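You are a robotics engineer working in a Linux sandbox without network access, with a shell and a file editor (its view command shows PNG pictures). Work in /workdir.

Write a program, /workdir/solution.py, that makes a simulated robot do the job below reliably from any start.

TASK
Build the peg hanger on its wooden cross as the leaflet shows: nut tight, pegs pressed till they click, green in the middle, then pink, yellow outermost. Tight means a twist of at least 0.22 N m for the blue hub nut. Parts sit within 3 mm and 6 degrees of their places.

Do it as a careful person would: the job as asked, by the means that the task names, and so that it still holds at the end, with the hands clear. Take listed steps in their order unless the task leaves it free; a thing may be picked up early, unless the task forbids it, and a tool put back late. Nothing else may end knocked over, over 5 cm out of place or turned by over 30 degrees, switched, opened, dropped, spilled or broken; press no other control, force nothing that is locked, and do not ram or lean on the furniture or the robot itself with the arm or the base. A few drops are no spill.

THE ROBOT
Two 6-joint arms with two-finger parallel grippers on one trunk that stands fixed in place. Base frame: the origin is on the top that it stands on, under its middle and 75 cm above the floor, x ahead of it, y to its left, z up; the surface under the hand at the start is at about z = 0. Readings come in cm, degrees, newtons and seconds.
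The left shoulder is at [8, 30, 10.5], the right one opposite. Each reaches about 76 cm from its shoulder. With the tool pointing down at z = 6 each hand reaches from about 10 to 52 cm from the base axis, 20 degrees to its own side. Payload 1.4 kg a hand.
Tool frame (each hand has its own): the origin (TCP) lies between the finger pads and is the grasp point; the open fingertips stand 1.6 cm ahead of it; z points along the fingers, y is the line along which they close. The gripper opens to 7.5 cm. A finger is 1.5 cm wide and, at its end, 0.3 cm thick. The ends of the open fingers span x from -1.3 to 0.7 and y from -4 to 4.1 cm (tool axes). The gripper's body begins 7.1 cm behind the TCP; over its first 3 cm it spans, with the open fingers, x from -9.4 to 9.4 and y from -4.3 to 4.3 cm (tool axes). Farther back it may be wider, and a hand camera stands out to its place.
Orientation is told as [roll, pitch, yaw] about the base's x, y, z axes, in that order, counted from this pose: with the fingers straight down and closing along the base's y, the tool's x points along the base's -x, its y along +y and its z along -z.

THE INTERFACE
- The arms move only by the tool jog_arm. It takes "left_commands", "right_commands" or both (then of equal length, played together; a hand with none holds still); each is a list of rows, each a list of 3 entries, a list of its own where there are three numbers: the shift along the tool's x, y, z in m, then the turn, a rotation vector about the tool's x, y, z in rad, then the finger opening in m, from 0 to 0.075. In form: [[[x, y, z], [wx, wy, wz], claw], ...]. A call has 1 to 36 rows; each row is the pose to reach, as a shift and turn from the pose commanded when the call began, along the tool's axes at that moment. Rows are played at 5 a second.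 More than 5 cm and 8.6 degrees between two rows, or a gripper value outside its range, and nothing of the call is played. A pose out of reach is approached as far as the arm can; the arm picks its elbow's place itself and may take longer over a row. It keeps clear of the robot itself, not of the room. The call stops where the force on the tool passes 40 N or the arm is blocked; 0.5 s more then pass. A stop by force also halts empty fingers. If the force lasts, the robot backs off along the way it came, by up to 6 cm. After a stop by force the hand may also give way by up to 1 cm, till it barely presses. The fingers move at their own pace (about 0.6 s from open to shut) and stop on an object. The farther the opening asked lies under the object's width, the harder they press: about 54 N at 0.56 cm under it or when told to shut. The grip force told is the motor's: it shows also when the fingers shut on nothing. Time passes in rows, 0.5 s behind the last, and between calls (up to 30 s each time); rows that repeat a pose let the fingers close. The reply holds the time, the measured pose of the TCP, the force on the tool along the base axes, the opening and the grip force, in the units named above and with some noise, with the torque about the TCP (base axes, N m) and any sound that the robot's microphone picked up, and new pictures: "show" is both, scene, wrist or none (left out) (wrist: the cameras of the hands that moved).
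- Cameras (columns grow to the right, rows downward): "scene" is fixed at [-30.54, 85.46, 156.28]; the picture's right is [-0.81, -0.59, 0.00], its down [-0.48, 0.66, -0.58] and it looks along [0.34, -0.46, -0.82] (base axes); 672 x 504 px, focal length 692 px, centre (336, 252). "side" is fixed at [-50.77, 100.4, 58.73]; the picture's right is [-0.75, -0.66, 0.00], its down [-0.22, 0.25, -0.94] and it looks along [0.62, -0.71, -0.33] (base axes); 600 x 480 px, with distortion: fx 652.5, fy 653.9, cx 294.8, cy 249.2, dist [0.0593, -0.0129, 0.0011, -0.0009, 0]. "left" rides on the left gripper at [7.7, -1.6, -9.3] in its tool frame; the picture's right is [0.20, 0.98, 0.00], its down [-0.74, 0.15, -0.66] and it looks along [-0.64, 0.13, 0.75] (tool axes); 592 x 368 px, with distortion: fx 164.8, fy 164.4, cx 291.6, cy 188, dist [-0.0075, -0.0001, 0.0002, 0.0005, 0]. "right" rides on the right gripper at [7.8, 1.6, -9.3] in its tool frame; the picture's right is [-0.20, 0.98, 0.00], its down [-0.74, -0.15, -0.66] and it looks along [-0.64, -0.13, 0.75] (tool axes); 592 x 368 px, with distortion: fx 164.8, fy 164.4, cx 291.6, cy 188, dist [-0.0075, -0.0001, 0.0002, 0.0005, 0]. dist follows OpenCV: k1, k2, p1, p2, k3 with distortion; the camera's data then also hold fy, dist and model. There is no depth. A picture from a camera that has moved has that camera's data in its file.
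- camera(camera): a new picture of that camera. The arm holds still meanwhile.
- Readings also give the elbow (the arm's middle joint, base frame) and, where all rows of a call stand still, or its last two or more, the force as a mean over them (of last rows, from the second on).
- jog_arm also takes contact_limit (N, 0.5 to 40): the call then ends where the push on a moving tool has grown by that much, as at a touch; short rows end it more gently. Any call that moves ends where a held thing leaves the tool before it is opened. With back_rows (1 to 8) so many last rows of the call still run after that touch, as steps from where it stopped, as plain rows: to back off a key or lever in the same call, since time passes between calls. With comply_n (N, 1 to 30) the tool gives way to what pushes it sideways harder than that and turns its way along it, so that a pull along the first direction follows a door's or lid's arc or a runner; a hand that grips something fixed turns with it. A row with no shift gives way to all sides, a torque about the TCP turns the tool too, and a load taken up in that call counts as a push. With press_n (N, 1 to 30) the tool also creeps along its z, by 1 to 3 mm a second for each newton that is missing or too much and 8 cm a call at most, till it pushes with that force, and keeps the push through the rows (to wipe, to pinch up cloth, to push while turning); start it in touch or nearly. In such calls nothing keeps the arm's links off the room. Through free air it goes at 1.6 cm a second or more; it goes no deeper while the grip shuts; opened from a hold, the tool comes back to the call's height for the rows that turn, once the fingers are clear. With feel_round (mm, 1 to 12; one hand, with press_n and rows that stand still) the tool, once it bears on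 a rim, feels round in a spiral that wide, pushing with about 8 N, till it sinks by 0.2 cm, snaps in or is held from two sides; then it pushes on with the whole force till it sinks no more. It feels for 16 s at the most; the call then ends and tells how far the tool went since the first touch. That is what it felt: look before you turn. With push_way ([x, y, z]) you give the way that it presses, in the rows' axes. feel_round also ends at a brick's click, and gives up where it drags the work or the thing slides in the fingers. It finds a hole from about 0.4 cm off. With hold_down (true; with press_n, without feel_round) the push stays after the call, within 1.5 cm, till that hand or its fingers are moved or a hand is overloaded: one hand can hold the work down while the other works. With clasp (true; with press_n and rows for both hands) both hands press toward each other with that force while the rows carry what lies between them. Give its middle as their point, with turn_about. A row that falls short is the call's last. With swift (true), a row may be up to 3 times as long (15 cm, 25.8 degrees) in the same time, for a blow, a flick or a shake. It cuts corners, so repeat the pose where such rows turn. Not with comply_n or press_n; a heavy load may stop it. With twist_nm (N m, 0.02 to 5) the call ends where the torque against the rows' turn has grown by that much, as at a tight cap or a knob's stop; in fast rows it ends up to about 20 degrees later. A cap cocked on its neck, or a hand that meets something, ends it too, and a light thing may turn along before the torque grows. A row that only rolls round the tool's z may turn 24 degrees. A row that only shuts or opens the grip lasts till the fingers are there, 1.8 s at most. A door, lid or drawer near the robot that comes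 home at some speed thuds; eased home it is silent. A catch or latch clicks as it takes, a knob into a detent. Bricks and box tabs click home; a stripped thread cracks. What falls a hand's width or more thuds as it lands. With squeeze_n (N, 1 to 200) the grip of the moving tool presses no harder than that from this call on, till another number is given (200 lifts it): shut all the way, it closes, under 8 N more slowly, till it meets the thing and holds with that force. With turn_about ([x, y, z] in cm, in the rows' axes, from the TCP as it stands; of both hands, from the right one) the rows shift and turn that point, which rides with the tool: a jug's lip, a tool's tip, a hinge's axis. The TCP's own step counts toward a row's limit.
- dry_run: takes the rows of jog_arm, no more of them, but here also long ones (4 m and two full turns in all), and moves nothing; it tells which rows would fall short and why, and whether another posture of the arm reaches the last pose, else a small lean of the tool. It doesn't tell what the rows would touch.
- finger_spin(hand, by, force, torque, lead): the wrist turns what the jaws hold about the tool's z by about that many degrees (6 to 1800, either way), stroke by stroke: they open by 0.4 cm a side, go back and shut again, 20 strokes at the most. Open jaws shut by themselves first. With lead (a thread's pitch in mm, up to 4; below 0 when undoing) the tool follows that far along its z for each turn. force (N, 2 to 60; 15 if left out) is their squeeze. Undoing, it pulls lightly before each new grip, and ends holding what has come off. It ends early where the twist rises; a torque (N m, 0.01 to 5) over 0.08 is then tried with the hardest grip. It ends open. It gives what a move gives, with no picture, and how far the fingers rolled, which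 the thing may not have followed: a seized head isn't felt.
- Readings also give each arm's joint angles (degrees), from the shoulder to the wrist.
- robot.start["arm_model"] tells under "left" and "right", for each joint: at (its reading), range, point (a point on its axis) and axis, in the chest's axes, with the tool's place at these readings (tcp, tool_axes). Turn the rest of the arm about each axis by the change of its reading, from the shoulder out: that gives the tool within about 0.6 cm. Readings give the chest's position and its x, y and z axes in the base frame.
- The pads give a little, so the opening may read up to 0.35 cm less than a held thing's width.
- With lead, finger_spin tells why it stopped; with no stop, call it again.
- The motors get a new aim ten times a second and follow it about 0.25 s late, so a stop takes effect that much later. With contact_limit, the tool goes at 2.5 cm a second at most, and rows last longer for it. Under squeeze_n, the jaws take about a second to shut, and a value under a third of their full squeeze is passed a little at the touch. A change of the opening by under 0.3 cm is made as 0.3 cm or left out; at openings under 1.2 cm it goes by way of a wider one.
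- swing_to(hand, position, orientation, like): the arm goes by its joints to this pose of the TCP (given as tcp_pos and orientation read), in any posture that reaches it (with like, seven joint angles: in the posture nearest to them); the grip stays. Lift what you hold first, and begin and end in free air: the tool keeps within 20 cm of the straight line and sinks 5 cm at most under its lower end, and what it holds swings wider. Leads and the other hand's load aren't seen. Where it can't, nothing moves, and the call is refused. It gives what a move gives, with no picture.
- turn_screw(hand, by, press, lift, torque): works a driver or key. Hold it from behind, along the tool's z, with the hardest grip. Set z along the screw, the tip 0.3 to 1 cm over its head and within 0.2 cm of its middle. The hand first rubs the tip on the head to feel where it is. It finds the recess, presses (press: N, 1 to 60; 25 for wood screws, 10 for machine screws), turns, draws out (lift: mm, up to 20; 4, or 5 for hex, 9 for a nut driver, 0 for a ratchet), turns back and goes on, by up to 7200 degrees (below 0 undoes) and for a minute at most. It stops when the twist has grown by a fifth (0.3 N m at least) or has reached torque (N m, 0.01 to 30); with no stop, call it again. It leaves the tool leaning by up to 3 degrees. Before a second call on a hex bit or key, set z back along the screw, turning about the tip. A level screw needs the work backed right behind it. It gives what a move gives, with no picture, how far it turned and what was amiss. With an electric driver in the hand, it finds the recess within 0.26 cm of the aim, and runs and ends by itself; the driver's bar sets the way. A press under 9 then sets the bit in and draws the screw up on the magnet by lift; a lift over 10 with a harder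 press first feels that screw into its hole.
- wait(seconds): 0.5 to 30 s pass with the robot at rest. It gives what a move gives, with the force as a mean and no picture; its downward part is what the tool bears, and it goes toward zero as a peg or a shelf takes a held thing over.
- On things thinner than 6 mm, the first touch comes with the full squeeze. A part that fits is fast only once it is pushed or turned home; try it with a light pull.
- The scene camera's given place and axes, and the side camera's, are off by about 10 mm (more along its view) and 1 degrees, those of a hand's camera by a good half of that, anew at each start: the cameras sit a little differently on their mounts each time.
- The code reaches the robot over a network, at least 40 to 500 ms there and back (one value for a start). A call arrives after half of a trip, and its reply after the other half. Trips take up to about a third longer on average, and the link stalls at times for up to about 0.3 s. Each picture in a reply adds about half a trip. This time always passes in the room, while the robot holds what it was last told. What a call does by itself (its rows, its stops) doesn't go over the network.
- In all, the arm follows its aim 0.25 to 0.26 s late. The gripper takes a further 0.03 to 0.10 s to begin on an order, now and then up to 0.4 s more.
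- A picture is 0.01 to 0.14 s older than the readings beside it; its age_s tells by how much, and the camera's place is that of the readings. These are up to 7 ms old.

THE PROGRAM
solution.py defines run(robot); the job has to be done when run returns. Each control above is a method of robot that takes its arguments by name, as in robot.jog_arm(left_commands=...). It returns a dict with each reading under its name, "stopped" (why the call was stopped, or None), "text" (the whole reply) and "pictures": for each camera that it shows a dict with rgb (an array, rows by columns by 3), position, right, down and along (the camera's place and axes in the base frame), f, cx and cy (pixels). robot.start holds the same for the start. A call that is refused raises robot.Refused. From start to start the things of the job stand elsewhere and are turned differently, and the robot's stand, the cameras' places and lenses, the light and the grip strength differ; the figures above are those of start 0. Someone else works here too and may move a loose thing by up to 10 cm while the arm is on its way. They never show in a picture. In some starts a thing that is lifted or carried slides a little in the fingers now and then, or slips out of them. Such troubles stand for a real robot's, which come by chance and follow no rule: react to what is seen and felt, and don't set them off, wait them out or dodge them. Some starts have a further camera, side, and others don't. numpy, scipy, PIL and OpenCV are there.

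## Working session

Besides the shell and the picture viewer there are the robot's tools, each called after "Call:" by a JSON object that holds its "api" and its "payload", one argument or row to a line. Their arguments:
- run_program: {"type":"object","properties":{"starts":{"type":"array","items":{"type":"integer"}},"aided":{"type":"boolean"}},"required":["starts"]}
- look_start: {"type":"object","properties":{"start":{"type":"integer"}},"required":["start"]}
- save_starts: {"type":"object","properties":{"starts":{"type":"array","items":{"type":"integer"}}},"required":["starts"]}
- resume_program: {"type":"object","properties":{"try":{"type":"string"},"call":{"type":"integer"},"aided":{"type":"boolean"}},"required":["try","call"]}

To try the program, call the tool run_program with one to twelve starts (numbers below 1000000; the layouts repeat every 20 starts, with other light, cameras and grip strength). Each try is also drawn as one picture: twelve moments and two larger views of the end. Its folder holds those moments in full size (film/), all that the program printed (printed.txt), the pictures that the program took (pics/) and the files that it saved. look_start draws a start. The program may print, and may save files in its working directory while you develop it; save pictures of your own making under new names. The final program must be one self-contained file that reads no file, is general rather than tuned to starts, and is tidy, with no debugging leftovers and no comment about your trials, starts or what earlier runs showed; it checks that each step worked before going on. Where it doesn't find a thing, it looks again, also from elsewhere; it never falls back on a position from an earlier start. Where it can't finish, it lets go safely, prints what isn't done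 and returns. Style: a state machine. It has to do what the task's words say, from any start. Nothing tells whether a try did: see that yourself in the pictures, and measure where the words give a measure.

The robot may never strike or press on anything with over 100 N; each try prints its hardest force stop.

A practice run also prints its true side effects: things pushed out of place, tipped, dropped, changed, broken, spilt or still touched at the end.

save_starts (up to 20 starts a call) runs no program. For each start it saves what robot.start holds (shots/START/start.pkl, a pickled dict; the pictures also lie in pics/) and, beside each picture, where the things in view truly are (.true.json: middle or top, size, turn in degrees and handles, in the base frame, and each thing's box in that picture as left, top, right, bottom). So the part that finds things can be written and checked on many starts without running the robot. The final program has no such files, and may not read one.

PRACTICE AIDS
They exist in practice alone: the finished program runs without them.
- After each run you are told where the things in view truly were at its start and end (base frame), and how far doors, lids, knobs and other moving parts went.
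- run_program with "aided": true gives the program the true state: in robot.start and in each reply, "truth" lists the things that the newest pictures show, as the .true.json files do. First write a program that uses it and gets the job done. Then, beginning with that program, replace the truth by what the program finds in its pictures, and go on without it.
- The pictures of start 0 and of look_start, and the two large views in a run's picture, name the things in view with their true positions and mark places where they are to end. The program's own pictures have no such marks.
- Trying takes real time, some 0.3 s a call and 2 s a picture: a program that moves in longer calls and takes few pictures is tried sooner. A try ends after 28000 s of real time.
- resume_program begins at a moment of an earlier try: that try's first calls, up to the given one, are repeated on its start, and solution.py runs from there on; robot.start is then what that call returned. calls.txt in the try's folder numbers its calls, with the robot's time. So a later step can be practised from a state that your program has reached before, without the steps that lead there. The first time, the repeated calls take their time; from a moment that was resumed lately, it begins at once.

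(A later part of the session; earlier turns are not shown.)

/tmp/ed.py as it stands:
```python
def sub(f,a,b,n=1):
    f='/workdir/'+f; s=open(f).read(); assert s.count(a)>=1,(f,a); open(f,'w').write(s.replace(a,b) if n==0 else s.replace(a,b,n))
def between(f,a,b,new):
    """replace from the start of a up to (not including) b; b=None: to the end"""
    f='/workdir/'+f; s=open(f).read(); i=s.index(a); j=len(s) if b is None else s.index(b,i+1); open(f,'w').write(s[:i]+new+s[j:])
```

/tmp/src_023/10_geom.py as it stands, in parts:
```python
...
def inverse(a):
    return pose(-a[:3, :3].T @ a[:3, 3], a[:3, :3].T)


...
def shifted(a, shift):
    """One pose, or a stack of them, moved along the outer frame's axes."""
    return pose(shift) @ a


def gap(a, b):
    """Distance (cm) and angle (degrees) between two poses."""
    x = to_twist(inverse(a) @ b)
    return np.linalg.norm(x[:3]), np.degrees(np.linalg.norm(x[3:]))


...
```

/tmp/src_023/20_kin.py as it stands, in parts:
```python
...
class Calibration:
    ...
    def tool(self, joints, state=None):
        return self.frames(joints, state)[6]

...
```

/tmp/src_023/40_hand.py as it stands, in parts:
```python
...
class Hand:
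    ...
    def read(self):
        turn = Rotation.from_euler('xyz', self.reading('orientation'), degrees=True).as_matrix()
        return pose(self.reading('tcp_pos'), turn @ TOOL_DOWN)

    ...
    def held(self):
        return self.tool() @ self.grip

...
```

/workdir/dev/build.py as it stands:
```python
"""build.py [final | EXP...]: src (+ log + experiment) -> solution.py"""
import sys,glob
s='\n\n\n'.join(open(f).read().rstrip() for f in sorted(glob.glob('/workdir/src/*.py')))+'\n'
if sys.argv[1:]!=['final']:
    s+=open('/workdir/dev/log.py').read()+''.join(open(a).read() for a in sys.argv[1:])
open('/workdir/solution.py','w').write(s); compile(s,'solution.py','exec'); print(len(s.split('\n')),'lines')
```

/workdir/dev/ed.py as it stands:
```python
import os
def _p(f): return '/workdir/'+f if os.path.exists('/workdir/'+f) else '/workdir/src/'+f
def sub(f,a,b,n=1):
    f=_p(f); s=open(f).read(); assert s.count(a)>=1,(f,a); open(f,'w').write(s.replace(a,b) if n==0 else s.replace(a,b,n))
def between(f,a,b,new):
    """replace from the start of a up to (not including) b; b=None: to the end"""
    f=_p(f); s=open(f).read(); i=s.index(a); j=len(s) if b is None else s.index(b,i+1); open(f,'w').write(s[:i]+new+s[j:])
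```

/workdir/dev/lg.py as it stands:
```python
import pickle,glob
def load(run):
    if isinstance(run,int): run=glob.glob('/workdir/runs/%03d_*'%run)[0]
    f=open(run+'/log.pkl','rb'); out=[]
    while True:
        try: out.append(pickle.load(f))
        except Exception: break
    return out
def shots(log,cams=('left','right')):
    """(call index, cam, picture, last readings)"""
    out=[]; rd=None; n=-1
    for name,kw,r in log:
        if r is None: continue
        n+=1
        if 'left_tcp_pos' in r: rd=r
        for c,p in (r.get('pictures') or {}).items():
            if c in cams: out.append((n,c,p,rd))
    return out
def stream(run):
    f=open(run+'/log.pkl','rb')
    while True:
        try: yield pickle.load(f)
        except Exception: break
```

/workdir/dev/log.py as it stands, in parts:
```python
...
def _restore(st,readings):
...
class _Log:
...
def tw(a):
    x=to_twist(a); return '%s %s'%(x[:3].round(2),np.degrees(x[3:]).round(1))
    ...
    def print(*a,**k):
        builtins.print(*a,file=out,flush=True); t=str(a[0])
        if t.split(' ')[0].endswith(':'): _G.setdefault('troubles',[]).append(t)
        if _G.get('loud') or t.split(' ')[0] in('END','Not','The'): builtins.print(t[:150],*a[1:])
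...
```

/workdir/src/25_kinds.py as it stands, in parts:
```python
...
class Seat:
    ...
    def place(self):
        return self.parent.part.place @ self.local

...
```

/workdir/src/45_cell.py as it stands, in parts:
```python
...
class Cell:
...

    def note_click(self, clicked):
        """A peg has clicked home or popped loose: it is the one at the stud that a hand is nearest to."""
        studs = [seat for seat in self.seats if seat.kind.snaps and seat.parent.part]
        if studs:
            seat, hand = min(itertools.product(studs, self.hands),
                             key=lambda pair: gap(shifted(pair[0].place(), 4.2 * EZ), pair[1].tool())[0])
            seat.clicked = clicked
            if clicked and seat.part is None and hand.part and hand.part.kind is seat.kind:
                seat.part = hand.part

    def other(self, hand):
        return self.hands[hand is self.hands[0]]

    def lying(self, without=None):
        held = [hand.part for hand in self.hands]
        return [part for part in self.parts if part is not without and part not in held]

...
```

```bash
cd /workdir; export OMP_NUM_THREADS=1; pkill -f dev/mock.py; python dev/build.py; (timeout 520 python -u dev/mock.py 7 > /tmp/m7.txt 2>&1 &) ; sleep 8; python dev/build.py final; timeout 520 python -u dev/mock.py 18 > /tmp/m18.txt 2>&1; echo "--- final, 18"; tail -5 /tmp/m18.txt | cut -c1-200; echo "--- dev, 7"; grep -E '^[A-Z_]+:|^END|^The|^Not|robot s' /tmp/m7.txt | cut -c1-160 | head -20; grep -E '^[A-Z_]+ n=' /tmp/m7.txt | tail -3 | cut -c1-120
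```

```text
2373 lines
2268 lines
--- final, 18
The hanger is built: every peg has clicked, and the nut has taken 0.61 N m.
robot s 812.5999999999992 real 255.0371015071869
--- dev, 7
STRAIGHTEN: the fingers did not shut squarely on the white arm
PRESS n=477 t=829 cpu=257 
CARRY n=487 t=844 cpu=259 
ALIGN n=489 t=846 cpu=260 right yellow peg cost 2.6 seat grasp [-0.59 -0.    5.84] lean 33/32 open 3.5 end [11.77 -0.02 
```

```bash
cd /workdir; sleep 150; grep -E '^[A-Z_]+:|^END|^The|^Not|robot s' /tmp/m7.txt | cut -c1-160 | head -20; grep -E '^[A-Z_]+ n=' /tmp/m7.txt | awk '{print $1}' | sort | uniq -c; tail -22 /tmp/m7.txt | cut -c1-190
```

```text
STRAIGHTEN: the fingers did not shut squarely on the white arm
Not done: a yellow peg is not on; a yellow peg is not on; a yellow peg is not on; a yellow peg is not on
END t=1163 calls=730 cpu=335 rss=285 setbacks=8.2 {'STRAIGHTEN: the fingers did not shut squarely on the white arm': 1}
robot s 1163.0000000000007 real 337.1436195373535
     34 ALIGN
     34 CARRY
     18 CHOOSE
     11 FETCH
      1 FINISH
      1 LOCATE
     34 PRESS
      2 RECOVER
     14 SCREW
      4 STRAIGHTEN
      5 SURVEY
      1 TIGHTEN
    push 725 F [-0.4, -0.2, -0.7]
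    push 726 F [-0.4, -0.2, -0.7]
FINISH n=727 t=1155 cpu=335 
RECOVER n=727 t=1155 cpu=335 
Not done: a yellow peg is not on; a yellow peg is not on; a yellow peg is not on; a yellow peg is not on
      hub [ 0.01 -0.    5.9 ] y0.0 t0.0 | off [ 0.01 -0.    0.  ] y0 t0 
      white arm [0.02 7.16 9.29] y90.1 t0.1 | off [ 0.01 -0.02 -0.  ] y90 t1 seat [ 0.01 -0.02 -0.01] [0.1 0.  0.1]
      white arm [-0.   -7.16  9.29] y-90.0 t0.1 | off [0.01 0.01 0.  ] y-90 t0 seat [ 0.01 -0.01 -0.01] [0.1 0.  0. ]
      white arm [-7.18  0.01  9.32] y-180.0 t0.3 | off [-0. -0.  0.] y-180 t0 seat [ 0.04 -0.01  0.  ] [ 0.1 -0.2  0. ]
      white arm [ 7.12 -0.    9.3 ] y-0.1 t0.3 | off [-0.02 -0.    0.  ] y0 t0 seat [-0.04  0.02  0.  ] [ 0.3  0.  -0.1]
      blue nut [ 0.    0.   10.89] y-0.0 t0.0 | off [0.   0.   0.01] y-145 t0 seat [-0.    0.   -1.11] [ 0.  0. -0.]
      green peg [ 0.   -0.01 14.61] y90.2 t0.1 | off [-0.01  0.    0.01] y-90 t0 seat [-0.    0.    0.02] [ 0.1 -0.1  0.2]
      pink peg [ 6.81 -0.04 12.49] y-180.0 t0.3 | off [ 0.   -0.02 -0.01] y-180 t0 seat [ 0.03 -0.04 -0.01] [-0.3  0.3  0.2]
      pink peg [-0.01 -6.81 12.5 ] y90.4 t0.1 | off [-0.  0.  0.] y90 t0 seat [ 0.   -0.01  0.01] [-0.  -0.1  0.4]
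      pink peg [ 0.02  6.81 12.5 ] y-90.1 t0.2 | off [ 0.02 -0.01 -0.  ] y-89 t0 seat [-0.01  0.    0.01] [-0.   0.1 -0.2]
      pink peg [-6.82  0.01 12.5 ] y-179.8 t0.2 | off [0. 0. 0.] y0 t0 seat [-0.   -0.01 -0.02] [-0.3 -0.   0.2]
      yellow peg [ -7.49 -25.     4.51] y90.2 t0.2 | off [0.01 0.   0.01] y-90 t0 
      yellow peg [ -0.5  -19.03   4.51] y89.9 t0.5 | off [-7.   -0.03  0.01] y-90 t0 
      yellow peg [ -0.51 -31.01   4.49] y90.3 t0.2 | off [-0.01 -0.01 -0.01] y-90 t0 
      yellow peg [  6.48 -19.02   4.52] y-90.2 t0.5 | off [-0.02 -0.02  0.02] y-90 t0 
END t=1163 calls=730 cpu=335 rss=285 setbacks=8.2 {'STRAIGHTEN: the fingers did not shut squarely on the white arm': 1}
robot s 1163.0000000000007 real 337.1436195373535
```

```bash
cd /workdir; grep -n -E '^FETCH n=.*yellow' /tmp/m7.txt | head -2 | cut -c1-170; n=$(grep -n -E '^FETCH n=.*yellow' /tmp/m7.txt | head -1 | cut -d: -f1); sed -n "$n,$((n+24))p" /tmp/m7.txt | cut -c1-190; sed -n 60,80p dev/mock.py | cut -c1-260; grep -B6 -A3 'STRAIGHTEN: the' /tmp/m7.txt | cut -c1-160
```

```text
256:FETCH n=361 t=670 cpu=216 right yellow peg cost 5.0 seat grasp [-0.55  0.    5.83] lean 33/32 open 3.5 end [11.81 -0.01  9.4 ]
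FETCH n=361 t=670 cpu=216 right yellow peg cost 5.0 seat grasp [-0.55  0.    5.83] lean 33/32 open 3.5 end [11.81 -0.01  9.4 ]
    measure 362 yellow peg sup 0.00/0 [ -0.51 -31.01   4.49] y90.3 t0.2 | off [-0.01 -0.01 -0.01] y-90 t0
    shut 365 1.25 54
CARRY n=367 t=680 cpu=218 
    sight 369 [0.15 0.1  3.87] [ 1.  -1.2  0.1] [11.86  0.03 16.38] y0.0 t1.6 | off [-0.01  0.   -0.01] y-180 t2 F [-0.4, -0.2, -0.7]
ALIGN n=369 t=690 cpu=220 right yellow peg cost 2.7 seat grasp [-0.58 -0.01  5.82] lean 33/32 open 3.5 end [11.79 -0.01  9.41]
    sight 372 [ 0.01 -0.    1.38] [ 0.1  0.  -0. ] [11.78 -0.02 13.89] y-0.0 t0.1 | off [ 0.   -0.   -0.02] y-180 t0 F [-0.4, -0.2, -0.7]
PRESS n=372 t=693 cpu=222 
    ! 374 snap None 
    push 374 F [-0.4, -0.2, -0.7]
    push 375 F [-0.4, -0.2, -0.7]
    sight 376 [-0.01  0.01 -0.02] [-0.   0.2 -0.1] [11.77 -0.   12.49] y-0.1 t0.2 | off [-0.01  0.01 -0.01] y-180 t0 F [-0.4, -0.2, -0.7]
    push 377 F [-0.4, -0.2, -0.7]
    push 378 F [-0.4, -0.2, -0.7]
    push 379 F [-0.4, -0.2, -0.7]
    push 380 F [-0.4, -0.2, -0.7]
    push 381 F [-0.4, -0.2, -0.7]
CARRY n=382 t=707 cpu=223 
    sight 384 [0.16 0.1  3.9 ] [ 1.  -1.9 -0. ] [11.82  0.02 16.4 ] y-0.2 t2.3 | off [ 0.   -0.   -0.01] y-180 t2 F [-0.4, -0.2, -0.7]
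ALIGN n=384 t=709 cpu=225 right yellow peg cost 2.6 seat grasp [-0.58 -0.    5.84] lean 33/32 open 3.5 end [11.77 -0.02  9.41]
    sight 387 [-0.   -0.    1.39] [0.  0.1 0. ] [11.77 -0.03 13.89] y-0.1 t0.1 | off [ 0.   -0.   -0.02] y-180 t0 F [-0.4, -0.2, -0.7]
PRESS n=387 t=712 cpu=227 
    push 389 F [-0.4, -0.2, -0.7]
    push 390 F [-0.4, -0.2, -0.7]
    sight 391 [-0.01  0.01 -0.  ] [ 0.1  0.1 -0.2] [11.77 -0.02 12.5 ] y-0.3 t0.2 | off [-0. -0. -0.] y180 t0 F [-0.4, -0.2, -0.7]
                        a=wrap(heading(P[:,0])-heading(q.place[:,0])); z=q.place[2,3]+a/360*.2; q.place=pose((0,0,z),rot(EZ,heading(P[:,0]))); s.T[c]=s.hub@q.place@inverse(grip)
                        s.tq=max(0,(9.4-z)*1800*0.015) if a<0 else 0 if a>0 else s.tq
                        if 'twist_nm' in kw and s.tq>kw['twist_nm']: stopped='the torque grew'; s.cmd[c]=s.T[c]; break
                    else:
                        floor=None if r>13 or P[2,3]<6 or q.place[2,3]<8 else 8.3 if q.kind is ARM_KIND else 10.5 if q.kind is NUT_KIND else 11.5 if r<1.5 else 9.4
                        if floor and P[2,3]<floor-0.01 and (q.kind is not NUT_KIND or r<1.5):
                            if 'peg' in q.kind.name and floor-P[2,3]>0.8 and not hasattr(q,'snap'): q.snap=1; s.heard='snap'
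                            q.place=shifted(q.place,(floor-q.place[2,3])*EZ) if floor-P[2,3]>0.25 else shifted(P,(floor-P[2,3])*EZ); s.T[c]=s.hub@q.place@inverse(grip)
                        else: q.place=P; s.T[c]=T
                    if o*100>width:
                        s.held[c]=None; s.T[c]=T
                        if q.place[2,3]<5: q.place=pose((*q.place[:2,3],0.8),rot(EZ,heading(q.place[:,0])))
                else:
                    s.T[c]=T
                    if o==0 and s.w[c]>0:
                        for q in s.parts[1:]:
                            if Obstacles(q.kind.hull).distance(apply(inverse(q.place)@tool,[(0,0,1.)]))[0]<0.2:
                                y=np.abs(q.place[:3,:3].T@tool[:3,1]); s.held[c]=(q,inverse(tool)@q.place,1.2 if q.kind is ARM_KIND else 3.35 if q.kind is NUT_KIND else 1.25)
                s.w[c]=s.held[c][2] if s.held[c] else o*100
        s.t+=0.6+0.2*n
        return s.reply(moved if show=='wrist' else (),text,stopped)
      white arm [-7.13 -0.    9.31] y180.0 t0.2 | off [ 0.01 -0.    0.  ] y-180 t1 seat [-0.01  0.    0.  ] [ 0.2 -0.1 -0. ]
      white arm [ 7.15 -0.01  9.31] y-0.0 t0.1 | off [ 0.01 -0.01  0.01] y0 t0 seat [-0. -0.  0.] [-0.  -0.1 -0. ]
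      blue nut [ 0.   -0.01 10.89] y-0.0 t0.0 | off [ 0.   -0.01  0.01] y-145 t0 seat [-0.01 -0.01 -1.11] [ 0.  0. -0.]
CHOOSE n=225 t=417 cpu=140 
STRAIGHTEN n=225 t=417 cpu=140 
    shut 230 0.0 0
STRAIGHTEN: the fingers did not shut squarely on the white arm
RECOVER n=230 t=425 cpu=142 
SURVEY n=231 t=427 cpu=142 
    leaflet False [15.  -2.7  0. ] [0. 0. 0.]
--
      pink peg [ 0.02  6.81 12.5 ] y-90.1 t0.2 | off [ 0.02 -0.01 -0.  ] y-89 t0 seat [-0.01  0.    0.01] [-0.   0.1 -0.2]
      pink peg [-6.82  0.01 12.5 ] y-179.8 t0.2 | off [0. 0. 0.] y0 t0 seat [-0.   -0.01 -0.02] [-0.3 -0.   0.2]
      yellow peg [ -7.49 -25.     4.51] y90.2 t0.2 | off [0.01 0.   0.01] y-90 t0 
      yellow peg [ -0.5  -19.03   4.51] y89.9 t0.5 | off [-7.   -0.03  0.01] y-90 t0 
      yellow peg [ -0.51 -31.01   4.49] y90.3 t0.2 | off [-0.01 -0.01 -0.01] y-90 t0 
      yellow peg [  6.48 -19.02   4.52] y-90.2 t0.5 | off [-0.02 -0.02  0.02] y-90 t0 
END t=1163 calls=730 cpu=335 rss=285 setbacks=8.2 {'STRAIGHTEN: the fingers did not shut squarely on the white arm': 1}
robot s 1163.0000000000007 real 337.1436195373535
```

```bash
cd /workdir; export OMP_NUM_THREADS=1; python - <<'E'
exec(open('/workdir/dev/ed.py').read())
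between('45_cell.py',"    def note_click(","    def other(",'''    def note_click(self, clicked):
        """A peg has clicked home or popped loose: one that is held at its stud, else the one nearest to a hand."""
        studs = [seat for seat in self.seats if seat.kind.snaps and seat.parent.part]
        for seat, hand in itertools.product(studs, self.hands):
            if hand.part and hand.part.kind is seat.kind and gap(hand.held(), seat.place())[0] < 4:
                seat.part, seat.clicked = seat.part or hand.part, clicked
                return

        def distance(seat):
            return min(gap(shifted(seat.place(), seat.kind.middle), hand.tool())[0] for hand in self.hands)

        filled = [seat for seat in studs if seat.part]
        if filled:
            min(filled, key=distance).clicked = clicked

''')
sub('dev/mock.py',"[(0,0,1.)]))[0]<0.2:","[(0,0,1.),(0,0,1.5)])).min()<0.2:")
E
python dev/build.py; (timeout 560 python -u dev/mock.py 7 > /tmp/m7.txt 2>&1 &) ; sleep 8; python dev/build.py final; timeout 540 python -u dev/mock.py 12 > /tmp/m12.txt 2>&1; sleep 15; echo "--- final, 12"; tail -5 /tmp/m12.txt | cut -c1-200; echo "--- dev, 7"; grep -E '^[A-Z_]+:|^END|^The|^Not|robot s' /tmp/m7.txt | cut -c1-160 | head -20; grep -E '^[A-Z_]+ n=' /tmp/m7.txt | tail -2 | cut -c1-120
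```

```text
2378 lines
2273 lines
--- final, 12
--- dev, 7
Not done: a pink peg is not on; a pink peg is not on; a pink peg is not on; a pink peg is not on; a yellow peg is not on; a yellow peg is not on; a ye
END t=1131 calls=704 cpu=355 rss=293 setbacks=8.1 {}
robot s 1131.2000000000019 real 357.9643864631653
FINISH n=701 t=1123 cpu=355 
RECOVER n=701 t=1123 cpu=355 
```

```bash
cd /workdir; n=$(grep -n -E '^FETCH n=.*green' /tmp/m7.txt | head -1 | cut -d: -f1); sed -n "$n,$((n+38))p" /tmp/m7.txt | cut -c1-170; sed -n '/def call/,/def other/p' src/45_cell.py
```

```text
FETCH n=272 t=502 cpu=170 right green peg cost 2.1 seat grasp [-0.51  0.    4.04] lean 20/20 open 3.5 end [ 0.   -0.01 11.48]
    shut 276 1.25 54
CARRY n=278 t=512 cpu=172 
    sight 281 [ 0.11 -0.04  3.87] [-1.5 -1.4  0.2] [-0.04  0.04 18.45] y90.3 t2.1 | off [-0.01 -0.    0.  ] y-90 t2 F [-0.4, -0.2, -0.7]
ALIGN n=281 t=520 cpu=175 right green peg cost 1.2 seat grasp [-0.53 -0.01  4.05] lean 20/20 open 3.5 end [-0.   -0.   11.49]
    sight 284 [-0.01 -0.01  1.39] [0.1 0.2 0.1] [ 0.01  0.01 15.99] y90.1 t0.2 | off [-0.    0.01 -0.  ] y-90 t0 F [-0.4, -0.2, -0.7]
PRESS n=284 t=523 cpu=176 
    ! 286 snap None 
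    push 286 F [-0.4, -0.2, -0.7]
    push 287 F [-0.4, -0.2, -0.7]
CHOOSE n=290 t=531 cpu=178 
FETCH n=290 t=531 cpu=180 right pink peg cost 2.3 seat grasp [ 0.54 -0.    3.97] lean 28/28 open 3.5 end [6.8  0.01 9.41]
    measure 291 pink peg sup 0.00/0 [ -7.49 -31.     4.48] y-89.6 t0.6 | off [ 0.01 -0.   -0.02] y-90 t0
    measure 291 yellow peg sup 0.00/0 [ -0.51 -30.97   4.48] y90.0 t0.1 | off [-0.01  0.03 -0.02] y-90 t0
    shut 294 1.25 54
CARRY n=296 t=540 cpu=183 
    sight 298 [0.01 0.01 3.93] [ 0.1 -0.5  0.1] [ 6.8  -0.01 16.42] y-179.9 t0.5 | off [ 0.02 -0.01 -0.01] y-179 t0 F [-0.4, -0.2, -0.7]
ALIGN n=298 t=549 cpu=187 right pink peg cost 1.2 seat grasp [ 0.56 -0.01  3.98] lean 29/28 open 3.5 end [ 6.79 -0.01  9.4 ]
    sight 301 [-0.01 -0.01  1.39] [0.1 0.2 0.2] [ 6.77  0.   13.89] y-179.8 t0.2 | off [ 0.   -0.01 -0.02] y-179 t0 F [-0.4, -0.2, -0.7]
PRESS n=301 t=552 cpu=189 
    ! 303 snap None 
    push 303 F [-0.4, -0.2, -0.7]
    push 304 F [-0.4, -0.2, -0.7]
    sight 305 [ 0. -0. -0.] [-0.  -0.4  0.1] [ 6.79 -0.01 12.49] y-179.9 t0.4 | off [ 0.02 -0.01 -0.01] y-180 t0 F [-0.4, -0.2, -0.7]
    push 306 F [-0.4, -0.2, -0.7]
    push 307 F [-0.4, -0.2, -0.7]
    push 308 F [-0.4, -0.2, -0.7]
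    push 309 F [-0.4, -0.2, -0.7]
    push 310 F [-0.4, -0.2, -0.7]
CARRY n=311 t=567 cpu=191 
    sight 313 [-0.01 -0.01  3.91] [0.  0.3 0.1] [ 6.77 -0.01 16.4 ] y-179.9 t0.3 | off [ 0.02 -0.01 -0.  ] y-180 t0 F [-0.4, -0.2, -0.7]
ALIGN n=313 t=568 cpu=194 right pink peg cost 1.2 seat grasp [ 0.56 -0.01  3.98] lean 29/28 open 3.5 end [ 6.76 -0.01  9.39]
    sight 316 [-0.    0.01  1.4 ] [0.1 0.1 0.1] [ 6.76 -0.02 13.89] y180.0 t0.1 | off [ 0.   -0.01 -0.01] y-180 t0 F [-0.4, -0.2, -0.7]
PRESS n=316 t=571 cpu=196 
    push 318 F [-0.4, -0.2, -0.7]
    push 319 F [-0.4, -0.2, -0.7]
    sight 320 [-0.    0.01  0.  ] [-0.1  0.  -0.1] [ 6.76 -0.02 12.5 ] y179.9 t0.1 | off [ 0.   -0.01 -0.  ] y-180 t0 F [-0.4, -0.2, -0.7]
    push 321 F [-0.4, -0.2, -0.7]
    push 322 F [-0.4, -0.2, -0.7]
    def call(self, control, **arguments):
        try:
            self.readings = getattr(self.robot, control)(**arguments)
        except self.robot.Refused as refusal:
            raise Trouble(f'{control} was refused: {refusal}') from refusal
        for hand in self.hands:
            hand.shot = (self.readings.get('pictures') or {}).get(hand.side)
        for sound in re.findall('snap|click|pop', str(self.readings.get('heard'))):
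            self.note_click(sound != 'pop')
        return self.readings

    def note_click(self, clicked):
        """A peg has clicked home or popped loose: one that is held at its stud, else the one nearest to a hand."""
        studs = [seat for seat in self.seats if seat.kind.snaps and seat.parent.part]
        for seat, hand in itertools.product(studs, self.hands):
            if hand.part and hand.part.kind is seat.kind and gap(hand.held(), seat.place())[0] < 4:
                seat.part, seat.clicked = seat.part or hand.part, clicked
                return

        def distance(seat):
            return min(gap(shifted(seat.place(), seat.kind.middle), hand.tool())[0] for hand in self.hands)

        filled = [seat for seat in studs if seat.part]
        if filled:
            min(filled, key=distance).clicked = clicked

    def other(self, hand):
```

```bash
cd /workdir; export OMP_NUM_THREADS=1; cat > dev/t78.py <<'E'
"""t78.py DIR...: at each snap, where the held peg is reckoned to be, relative to the nearest stud of its kind"""
exec(open('/workdir/dev/dv.py').read())
for d in sys.argv[1:]:
    n=0; st=None; out=[]
    for name,kw,r in lg.stream(d):
        if name=='state': st=kw[2]
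        elif name=='look': st=kw[5]
        elif r is not None and name!='start':
            n+=1
            if 'snap' in str(r.get('heard')):
                cell=_restore(st,{a:b for a,b in r.items() if a!='pictures'})
                for h in cell.hands:
                    if h.part:
                        s=min((s for s in cell.seats if s.kind is h.part.kind and s.parent.part),key=lambda s:gap(h.held(),s.place())[0])
                        out.append('%d:%.1f'%(n,gap(h.held(),s.place())[0])+(' '+tw(inverse(s.place())@h.held()) if gap(h.held(),s.place())[0]>1.5 else ''))
    print(d[-12:],' '.join(out))
E
python dev/t78.py /tmp/mock/7 runs/023_start1*
```

```text
/tmp/mock/7 286:2.1 [ 0.   -0.   -2.09] [-0.  0.  0.] 303:4.5 [-2.21 -1.33 -3.63] [ -10.5   -6.9 -179. ]
023_start100 348:0.4 371:0.3 391:0.3 414:0.3 438:0.4 465:0.6 492:0.4 516:0.2 541:0.4
023_start102 329:0.3 352:0.3 380:0.5 405:0.2 429:0.2 454:0.3 482:0.2 508:0.2 532:0.3
023_start105 326:1.0 351:0.4 377:0.4 400:0.5 424:0.7 450:0.3 476:0.3 501:0.4 527:0.7
023_start106 322:0.2 346:0.3 370:0.3 396:0.2 419:0.2 445:0.5 469:0.4 496:0.3 523:0.3
023_start108 348:0.5 377:0.6 405:0.8 430:0.3 454:0.5 477:1.2 504:0.4 529:0.4 555:0.5
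023_start112 325:0.3 354:0.3 377:0.3 401:0.4 426:0.2 451:0.4 477:0.2 500:0.4 526:0.4
023_start113 326:0.5 348:0.6 374:0.4 399:0.4 424:0.4 454:0.6 480:0.4 505:0.3 529:0.4
023_start116 360:0.7 388:0.5 393:0.2 411:0.3 445:0.4 469:0.5 510:0.6 535:0.3 560:0.4 587:0.7
023_start117 399:0.5 423:0.2 449:0.5 475:0.3 502:0.3 527:0.5 556:0.4 593:0.2 617:0.3
023_start119 323:0.5 343:0.3 368:0.5 392:0.3 416:0.5 444:0.6 470:0.4 498:0.3 527:0.5
```

```bash
cd /workdir; export OMP_NUM_THREADS=1; pkill -f dev/mock.py; python - <<'E'
exec(open('/workdir/dev/ed.py').read())
sub('dev/mock.py',"floor=None if r>13 or P[2,3]<6 or q.place[2,3]<8 else","r=np.hypot(*q.place[:2,3]); floor=None if r>13 or q.place[2,3]<8 else")
E
python dev/build.py; (timeout 560 python -u dev/mock.py 7 > /tmp/m7.txt 2>&1 &) ; sleep 8; python dev/build.py final; timeout 520 python -u dev/mock.py 12 > /tmp/m12.txt 2>&1; sleep 30; echo "--- final, 12"; tail -5 /tmp/m12.txt | cut -c1-200; echo "--- dev, 7"; grep -E '^[A-Z_]+:|^END|^The|^Not|robot s' /tmp/m7.txt | cut -c1-160 | head -20; grep -E '^[A-Z_]+ n=' /tmp/m7.txt | tail -2 | cut -c1-120
```

```text
2378 lines
2273 lines
--- final, 12
The hanger is built: every peg has clicked, and the nut has taken 0.61 N m.
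robot s 795.9999999999986 real 227.621426820755
--- dev, 7
The hanger is built: every peg has clicked, and the nut has taken 0.62 N m.
END t=811 calls=444 cpu=248 rss=276 setbacks=0.0 {}
robot s 810.9999999999995 real 249.51040530204773
FINISH n=442 t=803 cpu=248 
RECOVER n=442 t=803 cpu=248 
```

```bash
cd /workdir; python dev/build.py final; rm -rf /tmp/src_025; cp -r src /tmp/src_025; md5sum solution.py; awk 'length>120' solution.py | wc -l; grep -c '_G\b' solution.py
```

```text
2273 lines
58dcd7bef190e64dac5b02701a444a98  solution.py
0
0
```

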